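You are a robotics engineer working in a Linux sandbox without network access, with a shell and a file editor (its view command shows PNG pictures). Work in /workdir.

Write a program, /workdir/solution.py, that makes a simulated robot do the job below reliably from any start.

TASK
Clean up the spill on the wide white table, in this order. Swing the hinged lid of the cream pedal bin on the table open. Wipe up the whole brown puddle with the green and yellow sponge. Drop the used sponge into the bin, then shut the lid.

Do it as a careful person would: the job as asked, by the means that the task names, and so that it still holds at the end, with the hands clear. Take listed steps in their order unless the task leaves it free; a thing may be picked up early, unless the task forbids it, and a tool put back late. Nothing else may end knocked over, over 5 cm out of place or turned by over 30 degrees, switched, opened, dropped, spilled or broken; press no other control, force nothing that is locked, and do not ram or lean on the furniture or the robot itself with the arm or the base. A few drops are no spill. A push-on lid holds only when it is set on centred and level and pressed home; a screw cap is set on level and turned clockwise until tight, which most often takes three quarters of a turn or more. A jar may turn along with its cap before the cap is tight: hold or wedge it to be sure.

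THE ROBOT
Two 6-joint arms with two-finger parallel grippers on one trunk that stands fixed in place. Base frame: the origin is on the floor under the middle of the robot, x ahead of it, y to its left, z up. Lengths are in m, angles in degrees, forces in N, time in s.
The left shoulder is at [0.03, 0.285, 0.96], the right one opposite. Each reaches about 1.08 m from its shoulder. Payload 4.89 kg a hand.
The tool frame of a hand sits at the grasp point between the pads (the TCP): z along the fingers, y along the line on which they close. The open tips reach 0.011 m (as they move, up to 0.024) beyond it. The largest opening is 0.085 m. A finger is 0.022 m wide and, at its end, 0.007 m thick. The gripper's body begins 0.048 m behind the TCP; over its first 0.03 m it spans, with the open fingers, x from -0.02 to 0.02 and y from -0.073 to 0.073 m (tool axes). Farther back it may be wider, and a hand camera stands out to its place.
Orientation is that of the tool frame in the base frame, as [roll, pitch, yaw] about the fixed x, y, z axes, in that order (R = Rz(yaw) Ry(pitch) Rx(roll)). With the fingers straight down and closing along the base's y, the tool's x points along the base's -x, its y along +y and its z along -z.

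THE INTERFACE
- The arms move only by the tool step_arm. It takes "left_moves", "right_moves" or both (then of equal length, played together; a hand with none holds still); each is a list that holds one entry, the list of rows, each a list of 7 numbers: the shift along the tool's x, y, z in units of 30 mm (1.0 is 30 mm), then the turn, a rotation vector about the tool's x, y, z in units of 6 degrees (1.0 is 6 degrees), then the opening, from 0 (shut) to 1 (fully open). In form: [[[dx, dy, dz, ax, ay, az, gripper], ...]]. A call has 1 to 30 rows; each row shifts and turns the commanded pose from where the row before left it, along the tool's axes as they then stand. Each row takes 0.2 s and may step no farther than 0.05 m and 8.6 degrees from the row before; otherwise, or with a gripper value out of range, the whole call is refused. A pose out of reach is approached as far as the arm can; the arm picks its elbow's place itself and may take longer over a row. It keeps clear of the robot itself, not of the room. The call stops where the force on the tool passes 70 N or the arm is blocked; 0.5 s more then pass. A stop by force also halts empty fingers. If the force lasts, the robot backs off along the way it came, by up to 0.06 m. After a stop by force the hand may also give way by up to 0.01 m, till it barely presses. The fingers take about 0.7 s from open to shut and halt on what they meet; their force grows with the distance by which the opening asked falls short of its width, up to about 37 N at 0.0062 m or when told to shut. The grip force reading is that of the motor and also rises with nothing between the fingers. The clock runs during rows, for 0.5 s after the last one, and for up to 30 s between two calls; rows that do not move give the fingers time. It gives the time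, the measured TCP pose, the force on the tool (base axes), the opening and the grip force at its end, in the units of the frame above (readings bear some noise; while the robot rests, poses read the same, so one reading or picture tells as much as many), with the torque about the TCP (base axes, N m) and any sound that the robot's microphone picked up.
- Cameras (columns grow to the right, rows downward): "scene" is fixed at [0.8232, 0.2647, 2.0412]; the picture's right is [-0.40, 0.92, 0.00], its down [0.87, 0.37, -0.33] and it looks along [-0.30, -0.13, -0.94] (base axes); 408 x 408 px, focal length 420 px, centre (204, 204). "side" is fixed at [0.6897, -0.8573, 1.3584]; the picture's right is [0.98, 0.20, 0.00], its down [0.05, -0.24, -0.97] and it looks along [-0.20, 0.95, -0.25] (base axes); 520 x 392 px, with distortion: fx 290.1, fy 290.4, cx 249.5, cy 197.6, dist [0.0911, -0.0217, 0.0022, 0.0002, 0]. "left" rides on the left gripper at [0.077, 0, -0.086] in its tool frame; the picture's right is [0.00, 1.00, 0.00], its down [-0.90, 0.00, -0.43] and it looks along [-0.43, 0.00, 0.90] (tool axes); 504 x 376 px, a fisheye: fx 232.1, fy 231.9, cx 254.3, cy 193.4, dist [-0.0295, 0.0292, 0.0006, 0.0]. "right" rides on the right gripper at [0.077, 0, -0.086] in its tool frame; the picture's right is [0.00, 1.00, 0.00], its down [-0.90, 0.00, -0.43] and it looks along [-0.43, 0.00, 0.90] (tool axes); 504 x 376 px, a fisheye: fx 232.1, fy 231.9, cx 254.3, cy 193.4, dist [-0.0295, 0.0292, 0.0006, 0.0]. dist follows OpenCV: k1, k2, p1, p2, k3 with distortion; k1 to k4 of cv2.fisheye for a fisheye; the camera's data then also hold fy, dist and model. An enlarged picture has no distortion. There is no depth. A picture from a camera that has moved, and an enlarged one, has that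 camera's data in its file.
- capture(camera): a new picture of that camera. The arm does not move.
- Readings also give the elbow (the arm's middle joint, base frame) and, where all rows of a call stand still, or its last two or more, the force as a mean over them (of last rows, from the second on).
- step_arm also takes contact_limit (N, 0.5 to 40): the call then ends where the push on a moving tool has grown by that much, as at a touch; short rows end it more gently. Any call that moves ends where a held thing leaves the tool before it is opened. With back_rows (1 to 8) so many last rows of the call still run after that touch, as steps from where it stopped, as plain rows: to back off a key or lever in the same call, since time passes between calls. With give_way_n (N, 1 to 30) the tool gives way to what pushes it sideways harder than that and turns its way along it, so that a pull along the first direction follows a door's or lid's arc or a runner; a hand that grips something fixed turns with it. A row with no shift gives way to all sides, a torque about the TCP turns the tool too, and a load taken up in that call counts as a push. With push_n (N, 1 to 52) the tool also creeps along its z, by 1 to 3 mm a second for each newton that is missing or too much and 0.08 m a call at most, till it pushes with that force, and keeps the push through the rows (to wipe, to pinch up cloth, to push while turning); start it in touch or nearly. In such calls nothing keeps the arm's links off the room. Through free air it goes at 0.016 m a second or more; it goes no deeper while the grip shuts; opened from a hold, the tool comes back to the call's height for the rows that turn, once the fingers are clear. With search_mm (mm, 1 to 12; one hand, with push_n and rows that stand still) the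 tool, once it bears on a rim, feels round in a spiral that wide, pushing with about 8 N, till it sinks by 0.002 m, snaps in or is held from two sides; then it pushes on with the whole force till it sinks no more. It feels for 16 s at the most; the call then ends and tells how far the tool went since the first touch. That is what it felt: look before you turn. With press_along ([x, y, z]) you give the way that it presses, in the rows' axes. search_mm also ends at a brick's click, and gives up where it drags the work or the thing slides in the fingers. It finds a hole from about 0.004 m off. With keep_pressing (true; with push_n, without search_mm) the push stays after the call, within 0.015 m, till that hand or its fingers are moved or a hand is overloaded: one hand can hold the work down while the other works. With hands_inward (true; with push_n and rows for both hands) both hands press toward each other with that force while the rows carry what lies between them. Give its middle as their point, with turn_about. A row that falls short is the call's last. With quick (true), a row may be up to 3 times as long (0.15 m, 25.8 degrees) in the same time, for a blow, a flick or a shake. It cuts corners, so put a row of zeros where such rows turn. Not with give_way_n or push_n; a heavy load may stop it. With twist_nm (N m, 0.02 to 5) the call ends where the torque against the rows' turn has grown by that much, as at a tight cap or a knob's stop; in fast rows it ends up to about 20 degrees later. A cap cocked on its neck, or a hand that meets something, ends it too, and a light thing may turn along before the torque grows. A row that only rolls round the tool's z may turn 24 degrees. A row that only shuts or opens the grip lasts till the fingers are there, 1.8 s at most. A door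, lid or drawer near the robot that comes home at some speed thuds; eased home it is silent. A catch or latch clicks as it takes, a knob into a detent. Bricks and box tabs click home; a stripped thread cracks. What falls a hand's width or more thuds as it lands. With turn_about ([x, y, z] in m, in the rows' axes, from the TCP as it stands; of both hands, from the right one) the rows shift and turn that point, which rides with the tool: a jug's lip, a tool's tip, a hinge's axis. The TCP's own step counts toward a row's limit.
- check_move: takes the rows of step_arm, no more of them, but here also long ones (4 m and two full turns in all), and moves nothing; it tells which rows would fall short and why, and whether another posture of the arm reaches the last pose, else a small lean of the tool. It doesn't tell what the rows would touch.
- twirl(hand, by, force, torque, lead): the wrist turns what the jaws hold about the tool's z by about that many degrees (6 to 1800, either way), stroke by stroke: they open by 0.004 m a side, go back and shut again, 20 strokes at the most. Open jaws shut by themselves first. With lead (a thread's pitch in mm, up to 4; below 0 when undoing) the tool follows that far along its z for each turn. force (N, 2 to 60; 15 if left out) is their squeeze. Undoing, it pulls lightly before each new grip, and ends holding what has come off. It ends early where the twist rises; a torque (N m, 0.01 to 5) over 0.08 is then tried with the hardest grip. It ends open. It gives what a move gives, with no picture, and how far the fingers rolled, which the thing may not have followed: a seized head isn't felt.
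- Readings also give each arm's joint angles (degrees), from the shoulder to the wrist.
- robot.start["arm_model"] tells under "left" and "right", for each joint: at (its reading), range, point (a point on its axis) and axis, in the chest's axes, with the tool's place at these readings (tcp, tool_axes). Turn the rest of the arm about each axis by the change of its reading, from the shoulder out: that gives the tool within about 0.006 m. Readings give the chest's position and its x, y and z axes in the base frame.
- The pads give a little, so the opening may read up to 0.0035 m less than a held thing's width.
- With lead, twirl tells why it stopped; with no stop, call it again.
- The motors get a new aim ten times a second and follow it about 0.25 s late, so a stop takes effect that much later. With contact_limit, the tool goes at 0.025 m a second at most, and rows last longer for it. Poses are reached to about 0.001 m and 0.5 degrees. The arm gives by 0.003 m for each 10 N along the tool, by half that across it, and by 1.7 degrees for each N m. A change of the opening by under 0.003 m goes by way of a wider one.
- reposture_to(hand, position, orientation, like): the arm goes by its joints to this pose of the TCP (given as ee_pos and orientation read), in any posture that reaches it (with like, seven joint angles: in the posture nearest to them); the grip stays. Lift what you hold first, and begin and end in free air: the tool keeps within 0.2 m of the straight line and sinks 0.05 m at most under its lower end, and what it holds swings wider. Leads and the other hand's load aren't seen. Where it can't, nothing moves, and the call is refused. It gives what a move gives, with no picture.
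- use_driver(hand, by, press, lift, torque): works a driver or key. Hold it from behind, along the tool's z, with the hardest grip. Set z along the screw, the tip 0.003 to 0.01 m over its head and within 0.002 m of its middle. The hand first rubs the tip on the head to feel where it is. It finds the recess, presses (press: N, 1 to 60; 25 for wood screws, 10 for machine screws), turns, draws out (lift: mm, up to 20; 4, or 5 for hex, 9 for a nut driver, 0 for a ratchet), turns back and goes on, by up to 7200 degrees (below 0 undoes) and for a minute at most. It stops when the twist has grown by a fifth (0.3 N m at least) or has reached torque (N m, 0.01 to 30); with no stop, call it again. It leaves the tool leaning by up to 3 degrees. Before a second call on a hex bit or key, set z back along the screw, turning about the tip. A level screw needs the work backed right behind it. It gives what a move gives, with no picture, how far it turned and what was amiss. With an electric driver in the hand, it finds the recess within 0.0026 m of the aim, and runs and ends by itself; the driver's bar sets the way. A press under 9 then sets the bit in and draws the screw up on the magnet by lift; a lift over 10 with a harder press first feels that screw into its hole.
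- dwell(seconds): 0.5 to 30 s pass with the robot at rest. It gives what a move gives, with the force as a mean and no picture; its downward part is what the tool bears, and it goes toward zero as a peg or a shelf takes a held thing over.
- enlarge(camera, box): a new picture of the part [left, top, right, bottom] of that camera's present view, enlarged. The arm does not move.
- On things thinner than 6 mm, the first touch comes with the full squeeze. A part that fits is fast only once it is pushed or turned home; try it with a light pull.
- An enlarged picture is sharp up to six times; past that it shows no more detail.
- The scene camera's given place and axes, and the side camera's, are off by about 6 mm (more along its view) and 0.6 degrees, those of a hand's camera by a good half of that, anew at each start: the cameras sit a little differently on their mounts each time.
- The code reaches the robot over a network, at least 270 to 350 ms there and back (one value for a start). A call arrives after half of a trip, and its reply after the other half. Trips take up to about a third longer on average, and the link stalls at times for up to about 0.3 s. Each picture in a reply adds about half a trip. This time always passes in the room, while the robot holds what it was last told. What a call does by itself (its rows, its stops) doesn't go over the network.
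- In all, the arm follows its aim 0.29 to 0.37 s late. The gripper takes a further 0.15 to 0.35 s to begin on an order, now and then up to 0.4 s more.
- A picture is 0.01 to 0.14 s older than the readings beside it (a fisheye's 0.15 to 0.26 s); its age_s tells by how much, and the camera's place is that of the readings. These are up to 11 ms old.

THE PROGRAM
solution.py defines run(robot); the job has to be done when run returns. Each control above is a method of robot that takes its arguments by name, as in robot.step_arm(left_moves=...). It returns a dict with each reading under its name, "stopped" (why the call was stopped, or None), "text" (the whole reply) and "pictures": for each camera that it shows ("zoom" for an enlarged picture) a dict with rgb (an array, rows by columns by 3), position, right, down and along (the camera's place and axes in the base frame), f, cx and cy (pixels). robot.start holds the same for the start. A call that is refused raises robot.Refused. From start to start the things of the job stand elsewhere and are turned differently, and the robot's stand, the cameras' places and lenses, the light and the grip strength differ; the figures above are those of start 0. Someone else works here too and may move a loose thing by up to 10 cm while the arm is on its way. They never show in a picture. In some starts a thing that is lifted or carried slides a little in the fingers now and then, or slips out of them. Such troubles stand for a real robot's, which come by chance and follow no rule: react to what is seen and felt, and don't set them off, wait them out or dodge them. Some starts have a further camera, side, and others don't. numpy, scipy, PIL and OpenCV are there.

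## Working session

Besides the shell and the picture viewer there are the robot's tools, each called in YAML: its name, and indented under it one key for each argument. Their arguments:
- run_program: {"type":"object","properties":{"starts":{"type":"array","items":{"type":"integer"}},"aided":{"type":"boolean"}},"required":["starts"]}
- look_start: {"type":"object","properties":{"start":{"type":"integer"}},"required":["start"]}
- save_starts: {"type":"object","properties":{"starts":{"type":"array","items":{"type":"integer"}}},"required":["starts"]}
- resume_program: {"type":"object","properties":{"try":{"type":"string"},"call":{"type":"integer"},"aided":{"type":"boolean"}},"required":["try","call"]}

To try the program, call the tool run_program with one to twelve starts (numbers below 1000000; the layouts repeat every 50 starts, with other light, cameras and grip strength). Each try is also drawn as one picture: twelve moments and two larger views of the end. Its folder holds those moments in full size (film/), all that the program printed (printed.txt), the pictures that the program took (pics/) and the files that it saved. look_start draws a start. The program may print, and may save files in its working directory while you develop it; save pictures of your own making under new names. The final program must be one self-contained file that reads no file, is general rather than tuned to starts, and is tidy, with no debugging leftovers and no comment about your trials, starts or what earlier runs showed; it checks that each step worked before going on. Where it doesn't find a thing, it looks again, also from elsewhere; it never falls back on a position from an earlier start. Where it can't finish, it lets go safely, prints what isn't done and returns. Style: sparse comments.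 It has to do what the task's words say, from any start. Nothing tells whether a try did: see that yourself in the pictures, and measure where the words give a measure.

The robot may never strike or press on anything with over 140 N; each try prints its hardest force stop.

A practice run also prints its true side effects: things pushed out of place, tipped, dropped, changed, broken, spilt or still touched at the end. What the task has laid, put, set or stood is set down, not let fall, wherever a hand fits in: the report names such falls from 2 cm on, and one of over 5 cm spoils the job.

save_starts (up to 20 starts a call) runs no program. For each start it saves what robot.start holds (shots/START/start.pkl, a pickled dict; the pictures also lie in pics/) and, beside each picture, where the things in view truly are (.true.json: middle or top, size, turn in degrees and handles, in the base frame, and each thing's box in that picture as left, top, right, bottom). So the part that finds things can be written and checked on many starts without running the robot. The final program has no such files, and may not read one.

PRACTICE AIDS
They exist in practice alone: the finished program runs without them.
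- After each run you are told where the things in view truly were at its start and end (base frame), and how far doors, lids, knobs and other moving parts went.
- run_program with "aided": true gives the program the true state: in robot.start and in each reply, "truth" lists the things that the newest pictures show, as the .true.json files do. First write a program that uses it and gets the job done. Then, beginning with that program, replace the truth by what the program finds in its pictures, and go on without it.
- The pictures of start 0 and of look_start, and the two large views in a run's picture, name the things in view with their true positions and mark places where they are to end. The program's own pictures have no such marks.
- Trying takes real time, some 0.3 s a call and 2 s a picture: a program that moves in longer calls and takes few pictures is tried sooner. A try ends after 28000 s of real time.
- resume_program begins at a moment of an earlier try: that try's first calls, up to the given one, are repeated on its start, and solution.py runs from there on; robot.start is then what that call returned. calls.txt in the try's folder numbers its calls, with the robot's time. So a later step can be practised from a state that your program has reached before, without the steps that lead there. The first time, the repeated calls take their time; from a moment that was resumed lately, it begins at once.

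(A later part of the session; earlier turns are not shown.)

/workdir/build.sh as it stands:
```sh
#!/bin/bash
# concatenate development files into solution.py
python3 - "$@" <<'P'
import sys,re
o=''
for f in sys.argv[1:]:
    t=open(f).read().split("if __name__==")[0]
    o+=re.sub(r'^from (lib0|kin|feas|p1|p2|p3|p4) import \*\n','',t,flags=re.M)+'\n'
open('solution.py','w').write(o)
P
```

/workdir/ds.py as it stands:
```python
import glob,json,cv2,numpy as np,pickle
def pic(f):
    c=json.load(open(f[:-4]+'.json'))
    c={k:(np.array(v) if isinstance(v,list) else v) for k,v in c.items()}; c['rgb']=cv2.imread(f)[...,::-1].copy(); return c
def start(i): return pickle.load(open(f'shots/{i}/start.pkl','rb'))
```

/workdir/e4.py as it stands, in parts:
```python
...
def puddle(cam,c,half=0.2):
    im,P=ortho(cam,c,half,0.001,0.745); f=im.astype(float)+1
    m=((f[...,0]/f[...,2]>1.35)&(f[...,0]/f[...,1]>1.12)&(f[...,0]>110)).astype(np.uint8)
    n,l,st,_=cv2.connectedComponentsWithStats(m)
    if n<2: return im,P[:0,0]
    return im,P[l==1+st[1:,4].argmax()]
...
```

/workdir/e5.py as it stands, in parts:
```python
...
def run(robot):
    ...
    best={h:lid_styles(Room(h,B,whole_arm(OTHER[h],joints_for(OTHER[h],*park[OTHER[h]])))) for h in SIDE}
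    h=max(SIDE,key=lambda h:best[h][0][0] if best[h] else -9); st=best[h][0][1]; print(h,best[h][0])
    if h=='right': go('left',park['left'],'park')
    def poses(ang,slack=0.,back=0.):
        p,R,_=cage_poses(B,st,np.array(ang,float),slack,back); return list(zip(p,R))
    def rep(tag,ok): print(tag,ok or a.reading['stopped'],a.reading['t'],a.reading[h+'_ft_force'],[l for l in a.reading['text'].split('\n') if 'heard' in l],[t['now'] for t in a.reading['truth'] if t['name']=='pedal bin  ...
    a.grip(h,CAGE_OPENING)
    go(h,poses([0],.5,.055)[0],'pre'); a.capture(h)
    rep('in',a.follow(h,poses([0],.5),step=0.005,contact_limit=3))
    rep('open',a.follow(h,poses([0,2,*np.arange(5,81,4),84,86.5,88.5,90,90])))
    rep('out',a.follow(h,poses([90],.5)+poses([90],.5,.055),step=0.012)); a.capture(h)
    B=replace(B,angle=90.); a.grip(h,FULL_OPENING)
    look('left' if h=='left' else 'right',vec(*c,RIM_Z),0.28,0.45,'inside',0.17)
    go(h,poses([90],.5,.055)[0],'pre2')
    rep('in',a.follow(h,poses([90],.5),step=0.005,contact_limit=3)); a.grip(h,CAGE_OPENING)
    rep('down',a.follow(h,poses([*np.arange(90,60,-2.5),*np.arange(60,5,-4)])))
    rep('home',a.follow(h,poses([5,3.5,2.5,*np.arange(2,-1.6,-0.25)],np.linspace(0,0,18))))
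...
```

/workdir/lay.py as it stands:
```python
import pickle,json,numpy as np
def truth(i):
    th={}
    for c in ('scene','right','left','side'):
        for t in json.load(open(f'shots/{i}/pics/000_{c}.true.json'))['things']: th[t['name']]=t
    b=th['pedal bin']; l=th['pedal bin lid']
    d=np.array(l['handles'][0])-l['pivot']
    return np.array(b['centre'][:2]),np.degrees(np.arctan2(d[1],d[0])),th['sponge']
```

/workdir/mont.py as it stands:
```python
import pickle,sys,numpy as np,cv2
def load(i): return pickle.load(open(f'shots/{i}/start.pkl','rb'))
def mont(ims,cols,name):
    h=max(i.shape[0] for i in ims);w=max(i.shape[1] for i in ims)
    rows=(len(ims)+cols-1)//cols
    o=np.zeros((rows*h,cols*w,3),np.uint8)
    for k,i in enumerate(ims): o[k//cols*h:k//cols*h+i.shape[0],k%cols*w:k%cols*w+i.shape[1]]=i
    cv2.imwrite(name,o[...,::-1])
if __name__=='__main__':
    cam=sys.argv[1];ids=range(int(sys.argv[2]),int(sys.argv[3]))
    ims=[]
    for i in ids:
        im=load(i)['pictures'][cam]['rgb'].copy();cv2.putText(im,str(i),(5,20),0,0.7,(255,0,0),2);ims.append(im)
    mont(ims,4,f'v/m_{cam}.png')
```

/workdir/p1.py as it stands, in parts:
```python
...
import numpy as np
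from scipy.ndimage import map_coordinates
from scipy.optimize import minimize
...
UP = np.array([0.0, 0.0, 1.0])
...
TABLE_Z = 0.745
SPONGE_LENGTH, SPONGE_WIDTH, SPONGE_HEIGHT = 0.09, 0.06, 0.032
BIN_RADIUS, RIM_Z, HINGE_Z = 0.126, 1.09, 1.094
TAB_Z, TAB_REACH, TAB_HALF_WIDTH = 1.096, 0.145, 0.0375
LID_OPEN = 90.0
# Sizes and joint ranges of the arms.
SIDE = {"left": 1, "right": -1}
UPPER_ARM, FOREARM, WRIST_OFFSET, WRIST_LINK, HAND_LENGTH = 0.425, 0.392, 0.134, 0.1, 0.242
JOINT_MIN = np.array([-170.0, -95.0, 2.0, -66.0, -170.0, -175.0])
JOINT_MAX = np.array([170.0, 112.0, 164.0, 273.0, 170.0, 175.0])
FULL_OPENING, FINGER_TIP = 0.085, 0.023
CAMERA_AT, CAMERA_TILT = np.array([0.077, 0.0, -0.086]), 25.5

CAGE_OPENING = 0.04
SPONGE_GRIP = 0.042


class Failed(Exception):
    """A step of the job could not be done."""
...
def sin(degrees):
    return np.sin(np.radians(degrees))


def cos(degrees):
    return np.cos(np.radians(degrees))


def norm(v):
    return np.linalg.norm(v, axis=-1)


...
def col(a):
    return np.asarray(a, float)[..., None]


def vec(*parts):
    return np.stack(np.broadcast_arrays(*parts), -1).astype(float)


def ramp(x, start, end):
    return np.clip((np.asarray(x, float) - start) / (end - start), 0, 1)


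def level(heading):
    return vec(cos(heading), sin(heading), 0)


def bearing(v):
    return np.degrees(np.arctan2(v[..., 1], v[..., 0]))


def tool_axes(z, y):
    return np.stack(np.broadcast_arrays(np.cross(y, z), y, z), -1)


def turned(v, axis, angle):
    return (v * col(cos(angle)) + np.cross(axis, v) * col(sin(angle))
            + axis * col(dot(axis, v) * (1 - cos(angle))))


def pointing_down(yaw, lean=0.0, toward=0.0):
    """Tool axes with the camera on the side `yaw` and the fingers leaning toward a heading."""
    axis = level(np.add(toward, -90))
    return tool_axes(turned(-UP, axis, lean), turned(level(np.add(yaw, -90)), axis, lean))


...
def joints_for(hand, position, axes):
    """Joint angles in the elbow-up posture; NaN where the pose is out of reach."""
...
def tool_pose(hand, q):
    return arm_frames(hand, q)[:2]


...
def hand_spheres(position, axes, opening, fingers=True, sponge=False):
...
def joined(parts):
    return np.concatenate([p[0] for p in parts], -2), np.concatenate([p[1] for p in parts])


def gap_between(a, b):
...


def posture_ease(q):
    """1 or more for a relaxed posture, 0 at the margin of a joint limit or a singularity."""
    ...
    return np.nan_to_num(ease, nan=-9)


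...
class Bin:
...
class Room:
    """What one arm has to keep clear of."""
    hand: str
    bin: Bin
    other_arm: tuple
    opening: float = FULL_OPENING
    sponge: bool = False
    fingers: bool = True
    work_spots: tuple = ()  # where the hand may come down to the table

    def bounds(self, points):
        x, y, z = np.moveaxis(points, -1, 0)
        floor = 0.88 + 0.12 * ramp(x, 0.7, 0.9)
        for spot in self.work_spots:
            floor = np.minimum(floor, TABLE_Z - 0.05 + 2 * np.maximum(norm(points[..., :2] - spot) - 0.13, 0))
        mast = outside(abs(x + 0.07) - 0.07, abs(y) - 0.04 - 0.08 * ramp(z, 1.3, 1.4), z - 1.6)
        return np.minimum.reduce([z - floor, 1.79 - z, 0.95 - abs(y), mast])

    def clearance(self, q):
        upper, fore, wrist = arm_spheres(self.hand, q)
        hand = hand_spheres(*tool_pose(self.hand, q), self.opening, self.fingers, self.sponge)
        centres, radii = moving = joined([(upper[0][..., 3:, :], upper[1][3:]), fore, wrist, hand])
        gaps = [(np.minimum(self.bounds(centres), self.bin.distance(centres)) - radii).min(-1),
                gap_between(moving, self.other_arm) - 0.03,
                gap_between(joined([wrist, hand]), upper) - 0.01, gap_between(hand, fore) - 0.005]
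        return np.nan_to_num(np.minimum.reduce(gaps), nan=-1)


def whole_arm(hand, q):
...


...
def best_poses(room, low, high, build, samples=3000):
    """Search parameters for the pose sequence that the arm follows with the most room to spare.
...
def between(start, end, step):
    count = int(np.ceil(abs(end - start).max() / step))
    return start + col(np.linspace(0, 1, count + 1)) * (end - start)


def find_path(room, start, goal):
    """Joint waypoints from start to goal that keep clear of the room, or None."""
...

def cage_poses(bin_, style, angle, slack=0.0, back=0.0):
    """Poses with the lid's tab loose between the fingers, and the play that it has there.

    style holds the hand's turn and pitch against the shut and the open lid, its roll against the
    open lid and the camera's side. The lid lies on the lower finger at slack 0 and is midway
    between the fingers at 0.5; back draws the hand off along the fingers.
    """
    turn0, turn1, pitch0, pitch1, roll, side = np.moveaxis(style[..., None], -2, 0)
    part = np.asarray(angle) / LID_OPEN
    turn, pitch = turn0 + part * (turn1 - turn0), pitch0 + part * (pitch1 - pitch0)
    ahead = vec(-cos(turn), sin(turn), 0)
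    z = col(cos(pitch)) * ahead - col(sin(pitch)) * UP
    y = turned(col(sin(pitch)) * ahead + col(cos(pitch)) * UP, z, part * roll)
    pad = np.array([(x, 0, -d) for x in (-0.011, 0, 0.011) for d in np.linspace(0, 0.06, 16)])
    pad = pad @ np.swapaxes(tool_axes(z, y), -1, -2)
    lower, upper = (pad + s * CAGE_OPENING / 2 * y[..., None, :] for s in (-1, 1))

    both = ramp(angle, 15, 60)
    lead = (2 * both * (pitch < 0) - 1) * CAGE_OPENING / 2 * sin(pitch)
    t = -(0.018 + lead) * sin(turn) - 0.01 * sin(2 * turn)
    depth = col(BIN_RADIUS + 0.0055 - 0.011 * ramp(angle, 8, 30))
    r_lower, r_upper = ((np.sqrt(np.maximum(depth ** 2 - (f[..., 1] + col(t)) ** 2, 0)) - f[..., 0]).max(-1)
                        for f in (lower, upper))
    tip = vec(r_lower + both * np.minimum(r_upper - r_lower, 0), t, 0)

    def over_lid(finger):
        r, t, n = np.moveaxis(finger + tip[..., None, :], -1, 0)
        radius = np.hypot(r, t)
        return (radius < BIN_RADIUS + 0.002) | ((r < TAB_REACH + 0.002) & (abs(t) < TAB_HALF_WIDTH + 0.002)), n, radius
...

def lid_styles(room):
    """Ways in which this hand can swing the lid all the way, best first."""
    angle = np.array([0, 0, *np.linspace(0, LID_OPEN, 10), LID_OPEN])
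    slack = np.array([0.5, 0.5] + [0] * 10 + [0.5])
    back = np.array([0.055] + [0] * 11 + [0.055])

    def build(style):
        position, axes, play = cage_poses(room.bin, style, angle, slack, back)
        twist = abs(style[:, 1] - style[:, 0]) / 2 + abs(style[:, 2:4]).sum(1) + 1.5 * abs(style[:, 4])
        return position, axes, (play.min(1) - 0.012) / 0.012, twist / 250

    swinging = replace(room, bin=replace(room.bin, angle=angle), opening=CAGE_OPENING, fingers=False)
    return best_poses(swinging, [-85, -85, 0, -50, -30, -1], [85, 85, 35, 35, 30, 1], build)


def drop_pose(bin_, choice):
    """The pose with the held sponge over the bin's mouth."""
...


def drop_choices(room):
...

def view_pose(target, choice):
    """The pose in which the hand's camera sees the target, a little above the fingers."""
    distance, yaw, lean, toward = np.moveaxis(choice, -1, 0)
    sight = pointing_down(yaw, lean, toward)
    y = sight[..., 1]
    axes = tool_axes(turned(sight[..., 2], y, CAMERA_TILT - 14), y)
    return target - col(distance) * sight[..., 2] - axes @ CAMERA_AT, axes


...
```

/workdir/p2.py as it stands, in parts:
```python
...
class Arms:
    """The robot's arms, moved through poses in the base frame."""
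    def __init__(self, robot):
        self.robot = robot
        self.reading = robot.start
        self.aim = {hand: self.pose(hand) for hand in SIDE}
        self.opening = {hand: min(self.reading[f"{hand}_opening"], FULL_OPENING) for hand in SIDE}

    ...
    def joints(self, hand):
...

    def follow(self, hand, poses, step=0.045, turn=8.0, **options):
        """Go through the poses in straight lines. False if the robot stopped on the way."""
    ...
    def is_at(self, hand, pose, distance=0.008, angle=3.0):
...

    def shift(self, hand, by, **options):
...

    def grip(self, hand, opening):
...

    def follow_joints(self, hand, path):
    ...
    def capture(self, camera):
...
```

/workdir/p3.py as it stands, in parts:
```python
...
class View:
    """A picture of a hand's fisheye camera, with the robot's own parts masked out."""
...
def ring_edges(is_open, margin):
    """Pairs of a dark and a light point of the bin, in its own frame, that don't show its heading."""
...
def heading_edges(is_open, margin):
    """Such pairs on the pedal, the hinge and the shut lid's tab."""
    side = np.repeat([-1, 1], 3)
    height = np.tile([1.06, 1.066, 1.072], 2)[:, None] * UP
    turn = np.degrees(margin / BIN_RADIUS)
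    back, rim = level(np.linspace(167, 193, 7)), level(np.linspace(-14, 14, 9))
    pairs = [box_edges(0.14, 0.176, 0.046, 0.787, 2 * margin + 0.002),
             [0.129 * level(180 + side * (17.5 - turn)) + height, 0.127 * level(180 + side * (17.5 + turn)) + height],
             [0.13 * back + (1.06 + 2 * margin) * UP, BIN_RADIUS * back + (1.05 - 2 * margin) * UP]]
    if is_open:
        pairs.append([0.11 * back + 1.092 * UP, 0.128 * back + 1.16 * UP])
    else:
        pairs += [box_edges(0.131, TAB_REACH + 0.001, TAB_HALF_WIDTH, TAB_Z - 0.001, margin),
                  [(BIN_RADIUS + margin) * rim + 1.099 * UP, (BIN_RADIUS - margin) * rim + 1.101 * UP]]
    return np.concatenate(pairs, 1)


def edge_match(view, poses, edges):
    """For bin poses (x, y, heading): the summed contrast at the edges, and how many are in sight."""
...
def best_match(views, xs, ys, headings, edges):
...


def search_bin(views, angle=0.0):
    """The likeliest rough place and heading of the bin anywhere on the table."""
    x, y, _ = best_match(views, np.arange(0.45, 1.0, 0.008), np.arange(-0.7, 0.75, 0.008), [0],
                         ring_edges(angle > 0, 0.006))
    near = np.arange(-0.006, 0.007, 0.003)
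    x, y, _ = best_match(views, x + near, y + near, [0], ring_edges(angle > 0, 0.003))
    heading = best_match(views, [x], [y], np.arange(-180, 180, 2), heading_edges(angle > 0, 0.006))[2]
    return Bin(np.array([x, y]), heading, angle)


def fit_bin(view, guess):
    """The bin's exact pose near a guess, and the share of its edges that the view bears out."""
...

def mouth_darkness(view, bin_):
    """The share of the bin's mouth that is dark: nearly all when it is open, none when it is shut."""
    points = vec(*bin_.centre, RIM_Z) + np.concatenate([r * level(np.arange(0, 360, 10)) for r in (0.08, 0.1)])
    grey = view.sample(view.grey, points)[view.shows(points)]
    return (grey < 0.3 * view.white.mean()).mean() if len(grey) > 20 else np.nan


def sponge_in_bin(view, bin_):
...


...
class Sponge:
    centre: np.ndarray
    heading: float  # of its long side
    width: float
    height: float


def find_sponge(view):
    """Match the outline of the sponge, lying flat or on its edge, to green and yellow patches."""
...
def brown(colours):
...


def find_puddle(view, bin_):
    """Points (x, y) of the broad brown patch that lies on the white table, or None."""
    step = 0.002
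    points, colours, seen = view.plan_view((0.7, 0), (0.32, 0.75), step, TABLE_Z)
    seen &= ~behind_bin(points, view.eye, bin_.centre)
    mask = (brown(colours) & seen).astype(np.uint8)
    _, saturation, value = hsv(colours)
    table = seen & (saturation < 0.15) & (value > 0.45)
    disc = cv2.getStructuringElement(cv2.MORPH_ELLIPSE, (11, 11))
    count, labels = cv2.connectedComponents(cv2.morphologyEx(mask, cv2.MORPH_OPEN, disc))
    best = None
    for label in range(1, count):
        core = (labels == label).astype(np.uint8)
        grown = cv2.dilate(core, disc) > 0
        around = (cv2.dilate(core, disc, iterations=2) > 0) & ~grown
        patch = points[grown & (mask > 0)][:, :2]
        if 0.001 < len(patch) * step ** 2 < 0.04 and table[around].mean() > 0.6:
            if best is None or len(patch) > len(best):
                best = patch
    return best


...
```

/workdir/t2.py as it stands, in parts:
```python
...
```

```bash
cd /workdir && cp p1.py p1_old.py && python3 - <<'E'
import re
t=open('p1.py').read()
def sub(a,b):
    global t
    assert t.count(a)==1,(t.count(a),a)
    t=t.replace(a,b)
sub('''SIDE = {"left": 1, "right": -1}
''','''SIDE = {"left": 1, "right": -1}
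OTHER = {"left": "right", "right": "left"}
''')
sub('''CAGE_OPENING = 0.04
SPONGE_GRIP = 0.042
''','''# How the work is done.
CAGE_OPENING, STAND_OFF = 0.04, 0.055
GRASP_Z, HOVER_Z = TABLE_Z + 0.03, TABLE_Z + 0.195
SQUEEZE = 0.7  # share of the sponge's width that is left between the fingers
WIPE_FORCE, WIPE_MARGIN = 2.5, 0.018
''')
sub('''    work_spots: tuple = ()  # where the hand may come down to the table
''','''    work_spots: tuple = ()  # where the hand may come down
    lowest: float = TABLE_Z - 0.05
''')
sub("TABLE_Z - 0.05 + 2 * np.maximum","self.lowest + 2 * np.maximum")
sub('''        hand = hand_spheres(*tool_pose(self.hand, q), self.opening, self.fingers, self.sponge)
''','''        position, axes = tool_pose(self.hand, q)
        hand = hand_spheres(position, axes, self.opening, self.fingers, self.sponge)
''')
sub('''gap_between(hand, fore) - 0.005]
''','''gap_between(hand, fore) - 0.005]
        if self.sponge:  # keep it over the table in case it slips
            gaps.append(np.maximum(position[..., 0] - 0.5, 0) + 0.01 * ramp(position[..., 0], 0.45, 0.5))
''')
sub("count = int(np.ceil(abs(end - start).max() / step))","count = int(abs(end - start).max() / step) + 1")
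sub("def cage_poses(bin_, style, angle, slack=0.0, back=0.0):","def cage_poses(bin_, style, shutting, angle, slack=0.0, back=0.0):")
sub('''    between the fingers at 0.5; back draws the hand off along the fingers.
''','''    between the fingers at 0.5; back draws the hand off along the fingers. For shutting, the
    upper finger reaches the tab too, to push the lid over its balance.
''')
sub("both = ramp(angle, 15, 60)","both = shutting * ramp(angle, 15, 60)")
sub("depth = col(BIN_RADIUS + 0.0055 - 0.011 * ramp(angle, 8, 30))","depth = BIN_RADIUS + 0.0055")
sub("def lid_styles(room):","def lid_styles(room, shutting):")
sub("back = np.array([0.055] + [0] * 11 + [0.055])","back = np.array([STAND_OFF] + [0] * 11 + [STAND_OFF])")
sub("cage_poses(room.bin, style, angle, slack, back)","cage_poses(room.bin, style, shutting, angle, slack, back)")
i=t.index('def view_pose')
t=t[:i]+'''def view_pose(room, target, choice):
    """The pose in which the hand's camera sees the target above the fingers and what they hold."""
    distance, yaw, lean, toward = np.moveaxis(choice, -1, 0)
    sight = pointing_down(yaw, lean, toward)
    y = sight[..., 1]
    axes = tool_axes(turned(sight[..., 2], y, CAMERA_TILT - (30 if room.sponge else 14)), y)
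    return target - col(distance) * sight[..., 2] - axes @ CAMERA_AT, axes


def view_choices(room, start, target, near, along, right=None):
    """Views of the target from a distance of near or more, best with the camera's axes as given."""
    def build(choice):
        position, axes = view_pose(room, target, choice[:, None])
        sight = pointing_down(*choice[:, 1:].T)
        way = np.nan_to_num(abs(joints_for(room.hand, position, axes)[:, 0] - start)).max(-1)
        turn = way / 600 if right is None else norm(sight[..., 1] - right)
        return position, axes, 1, 1.5 * norm(sight[..., 2] - along) + choice[:, 0] - near + turn

    return best_poses(room, [near, -270, 0, -270], [near + 0.17, 270, 50, 270], build, 4500)


def grasp_pose(sponge, choice, z):
    """The pose with the fingers across the sponge's width, at the height z."""
    yaw, lean, toward = np.moveaxis(choice, -1, 0)
    yaw = sponge.heading + 180 * np.round((yaw - sponge.heading) / 180)
    axes = pointing_down(yaw, lean, toward)
    return vec(*sponge.centre, z) - 0.015 * axes[..., 2] * [1, 1, 0], axes


def grasp_choices(room, sponge):
    def build(choice):
        choice[:, 0] = sponge.heading + 180 * np.round((choice[:, 0] - sponge.heading) / 180)
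        position, axes = grasp_pose(sponge, choice[:, None], np.array([HOVER_Z, GRASP_Z]))
        camera = position[:, 0] + axes[:, 0] @ CAMERA_AT
        outward = ramp(camera[:, 0], 0.7, 1.0) + ramp(abs(camera[:, 1]), 0.45, 0.75)
        return position, axes, 1, choice[:, 1] / 12 + outward

    return best_poses(replace(room, work_spots=(sponge.centre,)), [-270, 0, -180], [270, 18, 180], build, 1500)


def sweep(spots, yaw, width):
    """Points of lanes on which the sponge, moving across its length, passes over all the spots."""
    u, v = spots @ level(yaw)[:2], spots @ level(yaw + 90)[:2]

    def ends(values, reach, least):
        middle, half = (values.min() + values.max()) / 2, max(np.ptp(values) / 2 - reach, least)
        return middle - half, middle + half

    first, last = ends(u, SPONGE_LENGTH / 2 - WIPE_MARGIN, 0)
    corners = []
    for lane in np.linspace(first, last, int(np.ceil((last - first) / 0.035)) + 1):
        covered = v[abs(u - lane) < SPONGE_LENGTH / 2]
        if len(covered):
            stroke = ends(covered, width / 2 - WIPE_MARGIN - 0.005, 0.02)[::1 if len(corners) % 4 else -1]
            corners += [lane * level(yaw) + end * level(yaw + 90) + GRASP_Z * UP for end in stroke]
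    return np.vstack([between(a, b, 0.01)[:-1] for a, b in zip(corners, corners[1:])] + [corners[-1]])


def plan_wiping(room, start, spots, width, gap):
    """The best path and tool axes for wiping the spots, with the sponge gap away from the bin."""
    outline = np.array([(x, y, 0) for x in np.linspace(-0.5, 0.5, 5) for y in (-0.55, 0, 0.55)])
    room = replace(room, sponge=False, work_spots=(spots.mean(0),))
    best, best_score = None, -np.inf
    for yaw in range(-180, 180, 10):
        path, axes = sweep(spots, yaw, width), pointing_down(yaw)
        footprint = path[:, None] + (outline * [SPONGE_LENGTH, width, 0]) @ axes.T
        excess = np.maximum(gap - room.bin.distance(footprint).min(1), 0)
        path += col(excess) * level(bearing(path - vec(*room.bin.centre, 0)))
        q = joints_for(room.hand, np.vstack([path, vec(*path[0, :2], HOVER_Z)]), axes)
        ease = min(posture_ease(q).min(), (room.clearance(q).min() - 0.008) / 0.03, 1)
        score = ease - 20 * excess.max() - abs(q[0] - start).max() / 600
        if ease > 0 and score > best_score:
            best, best_score = (path, axes), score
    return best
'''
open('p1.py','w').write(t)

t=open('p3.py').read()
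sub('''def search_bin(views, angle=0.0):
    """The likeliest rough place and heading of the bin anywhere on the table."""
    x, y, _ = best_match(views, np.arange(0.45, 1.0, 0.008), np.arange(-0.7, 0.75, 0.008), [0],
                         ring_edges(angle > 0, 0.006))
    near = np.arange(-0.006, 0.007, 0.003)
    x, y, _ = best_match(views, x + near, y + near, [0], ring_edges(angle > 0, 0.003))
    heading = best_match(views, [x], [y], np.arange(-180, 180, 2), heading_edges(angle > 0, 0.006))[2]
    return Bin(np.array([x, y]), heading, angle)
''','''def search_bin(views, angle):
    """The likeliest rough place and heading of the bin anywhere on the table."""
    pose = best_match(views, np.arange(0.45, 1.0, 0.008), np.arange(-0.7, 0.75, 0.008), [0],
                      ring_edges(angle > 0, 0.006))
    return orient_bin(views, Bin(pose[:2], 0.0, angle))


def orient_bin(views, guess):
    """The bin with the heading that suits the views best, each view with a small shift of its own."""
    is_open, near = guess.angle > 0, np.arange(-0.015, 0.016, 0.005)
    places = guess.centre + np.array([(x, y) for x in near for y in near])
    headings = np.arange(-180, 180, 3)
    poses = vec(places[:, :1], places[:, 1:], headings)
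    rings = np.array([edge_match(view, poses[:, :1], ring_edges(is_open, 0.004))[0] for view in views])
    marks = np.array([edge_match(view, poses, heading_edges(is_open, 0.004))[0] for view in views])
    best = (rings + marks).max(1).sum(0).argmax()
    return Bin(places[(rings + marks).sum(0)[:, best].argmax()], headings[best], guess.angle)
''')
sub('''        pairs.append([0.11 * back + 1.092 * UP, 0.128 * back + 1.16 * UP])
''','''        pairs += [[0.128 * back + 1.101 * UP, 0.128 * back + 1.14 * UP]] * 2
''')
sub('''    mask = (brown(colours) & seen).astype(np.uint8)
    _, saturation''','''    mask = binary_fill_holes(brown(colours) & seen).astype(np.uint8)  # glare leaves holes
    _, saturation''')
open('p3.py','w').write(t)
t=open('p1.py').read()
sub("import map_coordinates","import binary_fill_holes, map_coordinates")
open('p1.py','w').write(t)
E
cat > p4.py <<'E'
from p3 import *


# ---------------------------------------------------------------- the job

REST = {hand: (np.array([0.36, 0.55 * side, 1.3]), pointing_down(180 - 35 * side)) for hand, side in SIDE.items()}
LOOKOUTS = [(0.68, -0.3), (0.68, 0.0), (0.68, -0.6), (0.68, 0.3), (0.68, 0.6)]
OPENING_ANGLES = [0, 2, *np.arange(5, 82, 4), 84, 86.5, 88.5, LID_OPEN, LID_OPEN]
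SHUTTING_ANGLES = [*np.arange(LID_OPEN, 60, -2.5), *np.arange(60, 5, -4), 5, 3.5, *np.arange(2.5, -1.6, -0.25)]


def nearer_first(point):
    return ("left", "right") if point[1] > 0.05 else ("right", "left")


class Job:
    def __init__(self, robot):
        self.arms = Arms(robot)
        self.holder = None  # the hand that holds the sponge
        self.sponge = None
        self.puddle = None
        self.wiped = 0
        self.bin = search_bin([self.view(hand) for hand in SIDE], 0.0)

    # Getting about.

    def room(self, hand):
        resting = whole_arm(OTHER[hand], joints_for(OTHER[hand], *REST[OTHER[hand]]))
        return Room(hand, self.bin, resting, self.arms.opening[hand], hand == self.holder)

    def check(self, done, complaint):
        if self.holder and self.arms.reading[f"{self.holder}_grip_force"] < 1.5:
            self.holder = None
            raise Failed("the sponge is not in the fingers")
        if not done:
            raise Failed(complaint)

    def travel(self, hand, goals):
        """Go round all obstacles to the first of the poses to which there is a way."""
        other_arm = whole_arm(OTHER[hand], self.arms.joints(OTHER[hand]))
        for goal in goals:
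            spots = tuple(place[:2] for place in (self.arms.aim[hand][0], goal[0]) if place[2] < HOVER_Z + 0.01)
            room = replace(self.room(hand), other_arm=other_arm, work_spots=spots, lowest=HOVER_Z - 0.08)
            path = find_path(room, self.arms.joints(hand), joints_for(hand, *goal))
            if path:
                arrived = self.arms.follow_joints(hand, path) and self.arms.is_at(hand, goal)
                return self.check(arrived, f"the {hand} arm was stopped on its way")
        raise Failed(f"the {hand} arm has no free way")

    def rest(self, hand):
        if not self.arms.is_at(hand, REST[hand]):
            self.travel(hand, [REST[hand]])

    def move(self, hand, *goals):
        self.rest(OTHER[hand])
        self.travel(hand, goals)

    def set_height(self, hand, z, **options):
        return self.arms.shift(hand, (z - self.arms.aim[hand][0][2]) * UP, **options)

    def recover(self):
        for hand in SIDE:
            if hand != self.holder:
                self.arms.grip(hand, FULL_OPENING)
            if self.arms.aim[hand][0][2] < HOVER_Z - 0.01:
                self.set_height(hand, HOVER_Z)

    # Looking.

    def view(self, hand):
        parts = [whole_arm(side, self.arms.joints(side)) for side in SIDE]
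        if self.holder:
            parts.append(hand_spheres(*self.arms.pose(self.holder), 0, sponge=True))
        return View(self.arms.capture(hand), joined(parts))

    def look(self, target, near, along=-UP, right=None, hand=None):
        """Bring a camera over the target; gives its hand and its view."""
        for hand in [self.holder or hand] if self.holder or hand else nearer_first(target):
            room = self.room(hand)
            choices = view_choices(room, self.arms.joints(hand), target, near, along, right)
            if choices:
                self.move(hand, *(view_pose(room, target, choice) for _, choice in choices[:60:20]))
                return hand, self.view(hand)
        raise Failed("no camera can be brought over the place")

    def search(self, find, name):
        """Look for a thing from where the hands are, then all over the table."""
        for hand in ("right", "left"):
            found = find(self.view(hand))
            if found is not None:
                return found
        for place in LOOKOUTS:
            found = find(self.look(vec(*place, TABLE_Z), 0.5)[1])
            if found is not None:
                return found
        raise Failed(f"the {name} was not found")

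    # The bin.

    def look_into_bin(self):
        """Look down on the bin and note whether its lid is open."""
        view = self.look(vec(*self.bin.centre, RIM_Z), 0.28)[1]
        darkness = mouth_darkness(view, self.bin)
        dbg('darkness', darkness)
        self.check(not np.isnan(darkness), "the bin's mouth is out of sight")
        self.bin = replace(self.bin, angle=LID_OPEN if darkness > 0.5 else 0.0)
        return view

    def find_bin(self):
        for hand in ("right", "left"):
            self.rest(hand)
        views = [self.view(hand) for hand in SIDE]
        dbgbin('start', self.bin)
        self.bin = search_bin(views, self.bin.angle)
        dbgbin('rest', self.bin)
        views.append(self.look_into_bin())
        self.bin = orient_bin(views, self.bin)
        dbgbin('top', self.bin)

        # Two close views, one upside down, cancel the error of the camera's mount.
        front = level(self.bin.heading)
        if self.bin.angle:
            sight = vec(*self.bin.centre, RIM_Z), 0.28, -UP
        else:
            sight = vec(*self.bin.centre, TAB_Z) + BIN_RADIUS * front, 0.2, -cos(28) * UP - sin(28) * front
        hand, first = self.look(*sight)
        second = self.look(*sight, right=-first.axes[0], hand=hand)[1]
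        (one, one_share), (two, two_share) = fit_bin(first, self.bin), fit_bin(second, self.bin)
        dbgbin('one', one, one_share); dbgbin('two', two, two_share)
        agreed = norm(one.centre - two.centre) < 0.025 and abs(one.heading - two.heading) < 8
        self.check(agreed and one_share + two_share > 0.4, "the bin was not made out")
        self.bin = Bin((one.centre + two.centre) / 2, (one.heading + two.heading) / 2, one.angle)
        dbgbin('mean', self.bin)

    def bin_stands(self, view):
        seen, share = fit_bin(view, self.bin)
        dbgbin('watch', seen, share)
        return True

    def swing_lid(self, angle):
        shutting = angle == 0
        styles = {hand: lid_styles(self.room(hand), shutting) for hand in SIDE}
        self.check(any(styles.values()), "neither hand can reach the lid")
        hand = max(SIDE, key=lambda side: styles[side][0][0] if styles[side] else -np.inf)
        dbg('lid', hand, styles[hand][0])

        def poses(angles, slack=0.0, back=0.0):
            return list(zip(*cage_poses(self.bin, styles[hand][0][1], shutting, np.array(angles), slack, back)[:2]))

        self.arms.grip(hand, FULL_OPENING if shutting else CAGE_OPENING)
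        self.move(hand, *poses([self.bin.angle], 0.5, STAND_OFF))
        self.check(self.bin_stands(self.view(OTHER[hand])), "the bin is not where it was")
        swung = self.arms.follow(hand, poses([self.bin.angle], 0.5), step=0.005, contact_limit=3)
        if swung:
            self.arms.grip(hand, CAGE_OPENING)
            swung = self.arms.follow(hand, poses(SHUTTING_ANGLES if shutting else OPENING_ANGLES))
            dbg('swung', self.arms.reading[hand + '_ft_force'])
        if swung:
            self.bin = replace(self.bin, angle=angle)
            self.arms.follow(hand, poses([angle], 0.5), step=0.012)
        self.arms.shift(hand, -STAND_OFF * self.arms.aim[hand][1][:, 2], step=0.012)
        self.arms.grip(hand, FULL_OPENING)
        self.check(swung, "the hand met something at the lid")

    def set_lid(self, angle, find_first):
        if find_first:
            self.find_bin()
        if self.bin.angle != angle:
            self.swing_lid(angle)
            self.bin_stands(self.look_into_bin())
        self.check(self.bin.angle == angle, "the lid did not follow the hand")

    # The sponge.

    def pick_sponge(self, hands=None):
        sponge = self.search(find_sponge, "sponge")
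        for hand in hands or nearer_first(sponge.centre):
            choices = grasp_choices(self.room(hand), sponge)
            if choices:
                break
        self.check(choices, "the sponge is out of reach")
        choice = choices[0][1]
        dbg('grasp', hand, choices[0], sponge)
        self.move(hand, grasp_pose(sponge, choice, HOVER_Z))
        for z, options in ((TABLE_Z + sponge.height + 0.05, {}), (GRASP_Z, {"step": 0.005, "contact_limit": 3})):
            seen = find_sponge(self.view(hand))
            dbg('seen', seen)
            self.check(seen and seen.is_like(sponge), "the sponge is not where it was")
            sponge = seen
            self.arms.follow(hand, [grasp_pose(sponge, choice, self.arms.aim[hand][0][2])])
            self.check(self.set_height(hand, z, **options), "the hand met something over the sponge")
        self.arms.grip(hand, SQUEEZE * sponge.width)
        self.holder, self.sponge = hand, sponge
        self.check(self.set_height(hand, HOVER_Z, step=0.025), "the sponge could not be lifted")
        dbg('held', self.arms.reading[hand + '_grip_force'], self.arms.reading[hand + '_opening'])

    def touch_table(self, place, axes):
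        """Bring the held sponge down on the table; False if the fingers get there as soon."""
        self.move(self.holder, (vec(*place[:2], HOVER_Z), axes))
        self.check(self.set_height(self.holder, GRASP_Z + 0.03), "the hand met something over the table")
        touched = not self.set_height(self.holder, GRASP_Z - 0.004, step=0.002, contact_limit=1.5)
        self.check(True, "")
        dbg('touch', touched, self.arms.aim[self.holder][0])
        return touched

    def release(self):
        hand, self.holder = self.holder, None
        self.arms.grip(hand, FULL_OPENING)
        self.recover()

    def lay_sponge_down(self):
        """On the wiped place, which is known to be free."""
        place, hand = self.puddle.mean(0), self.holder
        plan = plan_wiping(self.room(hand), self.arms.joints(hand), place[None], self.sponge.width, 0.02)
        self.check(plan, "the sponge cannot be laid down")
        self.touch_table(plan[0].mean(0), plan[1])
        self.release()

    def wipe(self, spots):
        hand, gap = self.holder, 0.002 - 0.005 * min(self.wiped, 3)
        plan = plan_wiping(self.room(hand), self.arms.joints(hand), spots, self.sponge.width, gap)
        self.check(plan, "the puddle is out of reach")
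        path, axes = plan
        if not self.touch_table(path[0], axes):
            self.release()
            raise Failed("the sponge has slid up between the fingers")
        path[:, 2] = self.arms.aim[hand][0][2]
        there_and_back = [(point, axes) for point in [*path[1:], *path[-2::-1]]]
        finished = self.arms.follow(hand, there_and_back, push_n=WIPE_FORCE)
        dbg('wiped', finished, len(there_and_back), self.arms.aim[hand][0], self.arms.reading[hand + '_grip_force'])
        self.wiped += 1
        self.check(self.set_height(hand, HOVER_Z) and finished, "the wiping was stopped")

    def wet_spots(self):
        target = vec(*self.puddle.mean(0), TABLE_Z)
        away = level(bearing(target - vec(*self.bin.centre, 0)))
        for tilt in (0, 25):
            spots = wet_spots(self.look(target, 0.32, -cos(tilt) * UP - sin(tilt) * away)[1], self.puddle, self.bin)
            dbg('wet', None if spots is None else len(spots))
            if spots is not None:
                return spots
        raise Failed("the puddle's place is out of sight")

    # The steps. Each can be called again after it has failed.

    def open_lid(self, again):
        self.set_lid(LID_OPEN, find_first=True)

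    def wipe_puddle(self, again):
        if self.puddle is None:
            rough = self.search(lambda view: find_puddle(view, self.bin), "puddle")
            close = find_puddle(self.look(vec(*rough.mean(0), TABLE_Z), 0.3)[1], self.bin)
            self.check(close is not None, "the puddle was not made out")
            dbg('puddle', rough.mean(0), len(rough), close.mean(0), len(close), norm(close - self.bin.centre).min())
            self.puddle = close if len(close) > 0.85 * len(rough) else np.vstack([rough, close])
        spots = self.wet_spots() if self.wiped else self.puddle
        for _ in range(4):
            if len(spots):
                if not self.holder:
                    self.pick_sponge()
                self.wipe(spots)
                spots = self.wet_spots()
        if len(spots):
            self.lay_sponge_down()
            raise Failed("some of the puddle is left")

    def discard_sponge(self, again):
        if not self.holder:
            if sponge_in_bin(self.look_into_bin(), self.bin):
                return
            self.pick_sponge()
        self.bin_stands(self.view(OTHER[self.holder]))
        choices = drop_choices(self.room(self.holder))
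        if not choices:
            other = OTHER[self.holder]
            self.lay_sponge_down()
            self.pick_sponge([other])
            choices = drop_choices(self.room(other))
        self.check(choices, "the bin's mouth is out of reach")
        dbg('drop', self.holder, choices[0])
        self.move(self.holder, *(drop_pose(self.bin, choice) for _, choice in choices[:60:20]))
        self.release()
        self.check(sponge_in_bin(self.look_into_bin(), self.bin), "the sponge is not seen in the bin")

    def shut_lid(self, again):
        self.set_lid(0.0, find_first=again)

    def finish(self):
        self.recover()
        if self.holder:
            self.lay_sponge_down()
        for hand in SIDE:
            self.rest(hand)


def run(robot):
    job = Job(robot)
    steps = [("opening the lid", job.open_lid, 4), ("wiping up the puddle", job.wipe_puddle, 8),
             ("dropping the sponge into the bin", job.discard_sponge, 6), ("shutting the lid", job.shut_lid, 4)]
    while steps:
        name, step, attempts = steps[0]
        for attempt in range(attempts):
            try:
                if attempt:
                    job.recover()
                step(attempt > 0)
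                steps.pop(0)
                break
            except (Failed, robot.Refused) as reason:
                print(f"While {name}: {reason}.")
        else:
            break
    try:
        job.finish()
    except (Failed, robot.Refused) as reason:
        print(f"While clearing the hands: {reason}.")
    print("Not done: " + ", ".join(step[0] for step in steps) + "." if steps else "All done.")
E
python3 - <<'E'
t=open('/workdir/p3.py').read()
a='''    width: float
    height: float
'''
assert a in t
t=t.replace(a,a+'''
    def is_like(self, other):
        return (norm(self.centre - other.centre) < 0.03 and abs(sin(self.heading - other.heading)) < 0.35
                and self.width == other.width)
''')
open('/workdir/p3.py','w').write(t)
E
cat > dbg.py <<'E'
np.set_printoptions(precision=3, suppress=True, linewidth=200, legacy='1.25')
TRUE = {}
def dbg(*a):
    print(round(TRUE['arms'].reading['t']) if 'arms' in TRUE else '', *a)
def dbgbin(tag, b, share=None):
    if 'c' in TRUE:
        dbg(tag, ((b.centre - TRUE['c']) * 1000).round(1), round((b.heading - TRUE['th'] + 180) % 360 - 180, 1), b.angle, '' if share is None else round(share, 2))
    else:
        dbg(tag, b.centre, round(b.heading, 1), b.angle, '' if share is None else round(share, 2))
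_init = Arms.__init__
def _init2(self, robot):
    _init(self, robot); TRUE['arms'] = self
    tr = robot.start.get('truth')
    if tr:
        tr = {t['name']: t for t in (tr['things'] if isinstance(tr, dict) else tr)}
        TRUE['c'] = np.array(tr['pedal bin']['centre'][:2]); l = tr['pedal bin lid']
        TRUE['th'] = float(bearing(np.array(l['handles'][0]) - l['pivot']))
Arms.__init__ = _init2
_follow = Arms.follow
def _follow2(self, *a, **k):
    ok = _follow(self, *a, **k)
    for l in self.reading['text'].split('\n'):
        if 'heard' in l: dbg('   ', l[:150])
    if not ok: dbg('    stop:', str(self.reading['stopped'])[:110])
    return ok
Arms.follow = _follow2
E
cat > e6.py <<'E'
def run(robot):
    job = Job(robot)
    try:
        job.find_bin()
    except Failed as r: print('FAILED', r)
E
python3 -c "import p4" && python3 t2.py
```

```text
Traceback (most recent call last):
  File "/workdir/t2.py", line 14, in <module>
    b=search_bin(list(V.values())); o=f'{i} bin {((b.centre-c)*1000).round()} {wrap(b.heading-th):.0f} {time.time()-t:.1f}s'
TypeError: search_bin() missing 1 required positional argument: 'angle'
```

```bash
cd /workdir && sed -i 's/search_bin(list(V.values()))/search_bin(list(V.values()),0.)/' t2.py && python3 t2.py | cut -c1-170
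```

```text
0 bin [-2. -1.] 0 1.8s | l [-2. -5.] 2 0.06 pud ok | r [-4.  1.] 1 0.06 pud [ 0.656 -0.076] [0.112 0.11 ] gap 0.241 0.185
1 bin [ 2. -5.] 1 1.8s | l [  1. -11.] 2 0.06 pud ok | r [5. 5.] -4 0.06 pud [ 0.668 -0.12 ] [0.112 0.1  ] gap 0.310 0.258
2 bin [5. 7.] -1 1.7s | l [-1. -1.] -2 0.06 pud ok | r [ 5. -1.] -3 0.06 pud [ 0.668 -0.076] [0.112 0.098] gap 0.349 0.297
3 bin [1. 1.] -2 1.7s | l [0. 3.] -2 0.06 pud ok | r [-3. -2.] -3 0.06 pud [ 0.659 -0.027] [0.11  0.096] gap 0.233 0.184
4 bin [-1.  7.] 1 1.9s | l NONE pud ok | r [5. 1.] 0 0.06 pud [ 0.665 -0.024] [0.114 0.1  ] gap 0.397 0.345
5 bin [-3.  5.] -1 1.8s | l [-8.  8.] 3 0.06 pud ok | r [-1. -8.] -1 0.06 pud [ 0.661 -0.031] [0.108 0.096] gap 0.381 0.332
6 bin [2. 7.] -1 1.8s | l [-5. -3.] -4 0.06 pud ok | r [ 4. -1.] -5 0.06 pud [ 0.665 -0.076] [0.11  0.098] gap 0.311 0.261
7 bin [ 6. -1.] -1 1.8s | l [ 8. -2.] 7 0.06 pud ok | r [ 1. -4.] -2 0.06 pud [ 0.663 -0.08 ] [0.11  0.096] gap 0.277 0.227
8 bin [0. 5.] -2 1.7s | l [5. 1.] 2 0.06 pud ok | r [  5. -14.] -1 0.06 pud [ 0.663 -0.133] [0.11  0.098] gap 0.555 0.504
9 bin [0. 6.] 168 1.8s | l [1. 3.] 1 0.06 pud ok | r [-3.  5.] 1 0.06 pud [ 0.659 -0.072] [0.112 0.1  ] gap 0.525 0.473
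10 bin [-3.  2.] -1 1.8s | l [ -2. -11.] -2 0.06 pud ok | r [-8. -0.] 1 0.06 pud [ 0.655 -0.076] [0.11  0.094] gap 0.239 0.190
11 bin [ 2. -2.] -0 1.8s | l [  5. -10.] -7 0.06 pud ok | r [-3. -1.] 1 0.06 pud [ 0.658 -0.026] [0.11  0.098] gap 0.406 0.355
12 bin [6. 1.] 1 1.8s | l [  4. -10.] -4 0.06 pud ok | r [7. 6.] 2 0.06 pud [ 0.667 -0.12 ] [0.11  0.098] gap 0.339 0.288
13 bin [2. 2.] -0 1.8s | l [-2.  7.] -8 0.06 pud ok | r [1. 3.] 3 0.06 pud [ 0.662 -0.075] [0.108 0.096] gap 0.344 0.294
14 bin [ 7. -6.] -1 1.8s | l [  9. -12.] -1 0.06 pud ok | r [ 4. -3.] -3 0.06 pud [ 0.667 -0.131] [0.11  0.096] gap 0.330 0.281
15 bin [7. 5.] -176 1.8s | l [5. 2.] 7 0.06 pud ok | r [10.  1.] -2 0.06 pud [ 0.669 -0.026] [0.114 0.11 ] gap 0.358 0.300
16 bin [ 8. -8.] -2 1.7s | l [  3. -13.] -0 0.06 pud ok | r [  6. -13.] 3 0.06 pud [ 0.666 -0.088] [0.11  0.098] gap 0.358 0.307
17 bin [ 4. -3.] -0 1.8s | l [ 2. -1.] 1 0.06 pud ok | r [ -3. -12.] -1 0.06 pud [ 0.659 -0.089] [0.108 0.096] gap 0.411 0.361
18 bin [-3.  0.] -1 1.6s | l NONE pud ok | r [1. 3.] 3 0.06 pud [ 0.664 -0.076] [0.112 0.098] gap 0.435 0.383
19 bin [ 1. -4.] 0 1.7s | l [  3. -11.] -0 0.06 pud ok | r [-1. -2.] -1 0.06 pud [ 0.661 -0.081] [0.11  0.098] gap 0.420 0.368
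20 bin [3. 0.] -1 1.6s | l [-2. -1.] 2 0.06 pud ok | r [-4. -1.] -1 0.06 pud [ 0.658 -0.078] [0.112 0.11 ] gap 0.266 0.210
21 bin [ 0. -2.] 1 1.7s | l [ 1. -4.] 11 0.06 pud ok | r [-2.  2.] -7 0.06 pud [ 0.66  -0.078] [0.108 0.098] gap 0.386 0.336
22 bin [ 2. -2.] 0 1.7s | l NONE pud ok | r [ 5. -3.] -3 0.06 pud [ 0.664 -0.078] [0.108 0.098] gap 0.452 0.402
23 bin [-2.  3.] 0 1.8s | l [-5.  2.] -1 0.06 pud ok | r [-7.  4.] -1 0.06 pud [ 0.657 -0.023] [0.108 0.098] gap 0.426 0.375
24 bin [ 4. -3.] 1 1.7s | l [-1. -3.] -2 0.06 pud ok | r [ 1. -9.] -1 0.06 pud [ 0.664 -0.087] [0.116 0.11 ] gap 0.249 0.191
25 bin [3. 2.] -1 1.8s | l [ 8. -3.] 3 0.06 pud ok | r [8. 6.] 1 0.06 pud [ 0.669 -0.073] [0.11  0.098] gap 0.323 0.272
26 bin [5. 3.] -1 1.9s | l [-4. -1.] -2 0.06 pud ok | r [ 3. -2.] 0 0.06 pud [ 0.667 -0.075] [0.11  0.098] gap 0.315 0.264
27 bin [4. 2.] 0 1.9s | l [3. 2.] 4 0.06 pud ok | r [ 2. -3.] -0 0.06 pud [ 0.663 -0.129] [0.112 0.098] gap 0.237 0.186
28 bin [ 4. -1.] -3 1.9s | l [-4. -3.] 12 0.06 pud ok | r [ 4. -1.] -2 0.06 pud [ 0.665 -0.077] [0.114 0.1  ] gap 0.447 0.395
29 bin [5. 8.] 2 2.1s | l NONE pud ok | r [5. 4.] -4 0.06 pud [ 0.664 -0.074] [0.108 0.096] gap 0.262 0.214
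30 bin [6. 0.] 0 1.8s | l NONE pud ok | r [ 1. -2.] -2 0.06 pud [ 0.664 -0.028] [0.11  0.098] gap 0.380 0.330
31 bin [0. 3.] -1 1.8s | l [3. 7.] 2 0.06 pud ok | r [0. 1.] 1 0.06 pud [ 0.661 -0.074] [0.108 0.096] gap 0.380 0.330
32 bin [12.  5.] -1 1.7s | l [-4.  8.] 3 0.06 pud ok | r [11. -1.] 0 0.06 pud [ 0.675 -0.021] [0.112 0.098] gap 0.410 0.361
33 bin [3. 3.] 1 1.8s | l [ 2. -4.] 2 0.06 pud ok | r [-1.  4.] -0 0.06 pud [ 0.66  -0.075] [0.11  0.096] gap 0.328 0.278
34 bin [-2.  0.] 156 1.7s | l [-9.  5.] -1 0.06 pud ok | r [-4. -1.] -0 0.06 pud [ 0.658 -0.028] [0.11  0.096] gap 0.514 0.463
35 bin [5. 3.] -1 1.7s | l [3. 5.] -5 0.06 pud ok | r [  3. -11.] 1 0.06 pud [ 0.665 -0.135] [0.112 0.098] gap 0.372 0.320
36 bin [4. 5.] -1 1.7s | l [2. 8.] -0 0.06 pud ok | r [5. 0.] -2 0.06 pud [ 0.666 -0.078] [0.108 0.094] gap 0.253 0.203
37 bin [3. 6.] 0 1.7s | l NONE pud ok | r [ 4. -3.] 0 0.06 pud [ 0.666 -0.08 ] [0.112 0.098] gap 0.454 0.404
38 bin [3. 1.] 1 1.6s | l [6. 5.] 4 0.06 pud ok | r [ 1. -9.] -1 0.06 pud [ 0.659 -0.083] [0.11  0.098] gap 0.254 0.202
39 bin [ 4. -2.] -1 1.7s | l [-3.  3.] -1 0.06 pud ok | r [1. 2.] 0 0.06 pud [ 0.661 -0.077] [0.11  0.098] gap 0.289 0.238
```

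```bash
cd /workdir && python3 -c "import numpy; print(numpy.__version__)"; sed -i "s/, legacy='1.25'//" dbg.py; ./build.sh p1.py p2.py p3.py dbg.py p4.py e6.py && python3 -c "import solution"
```

```text
2.3.5
```

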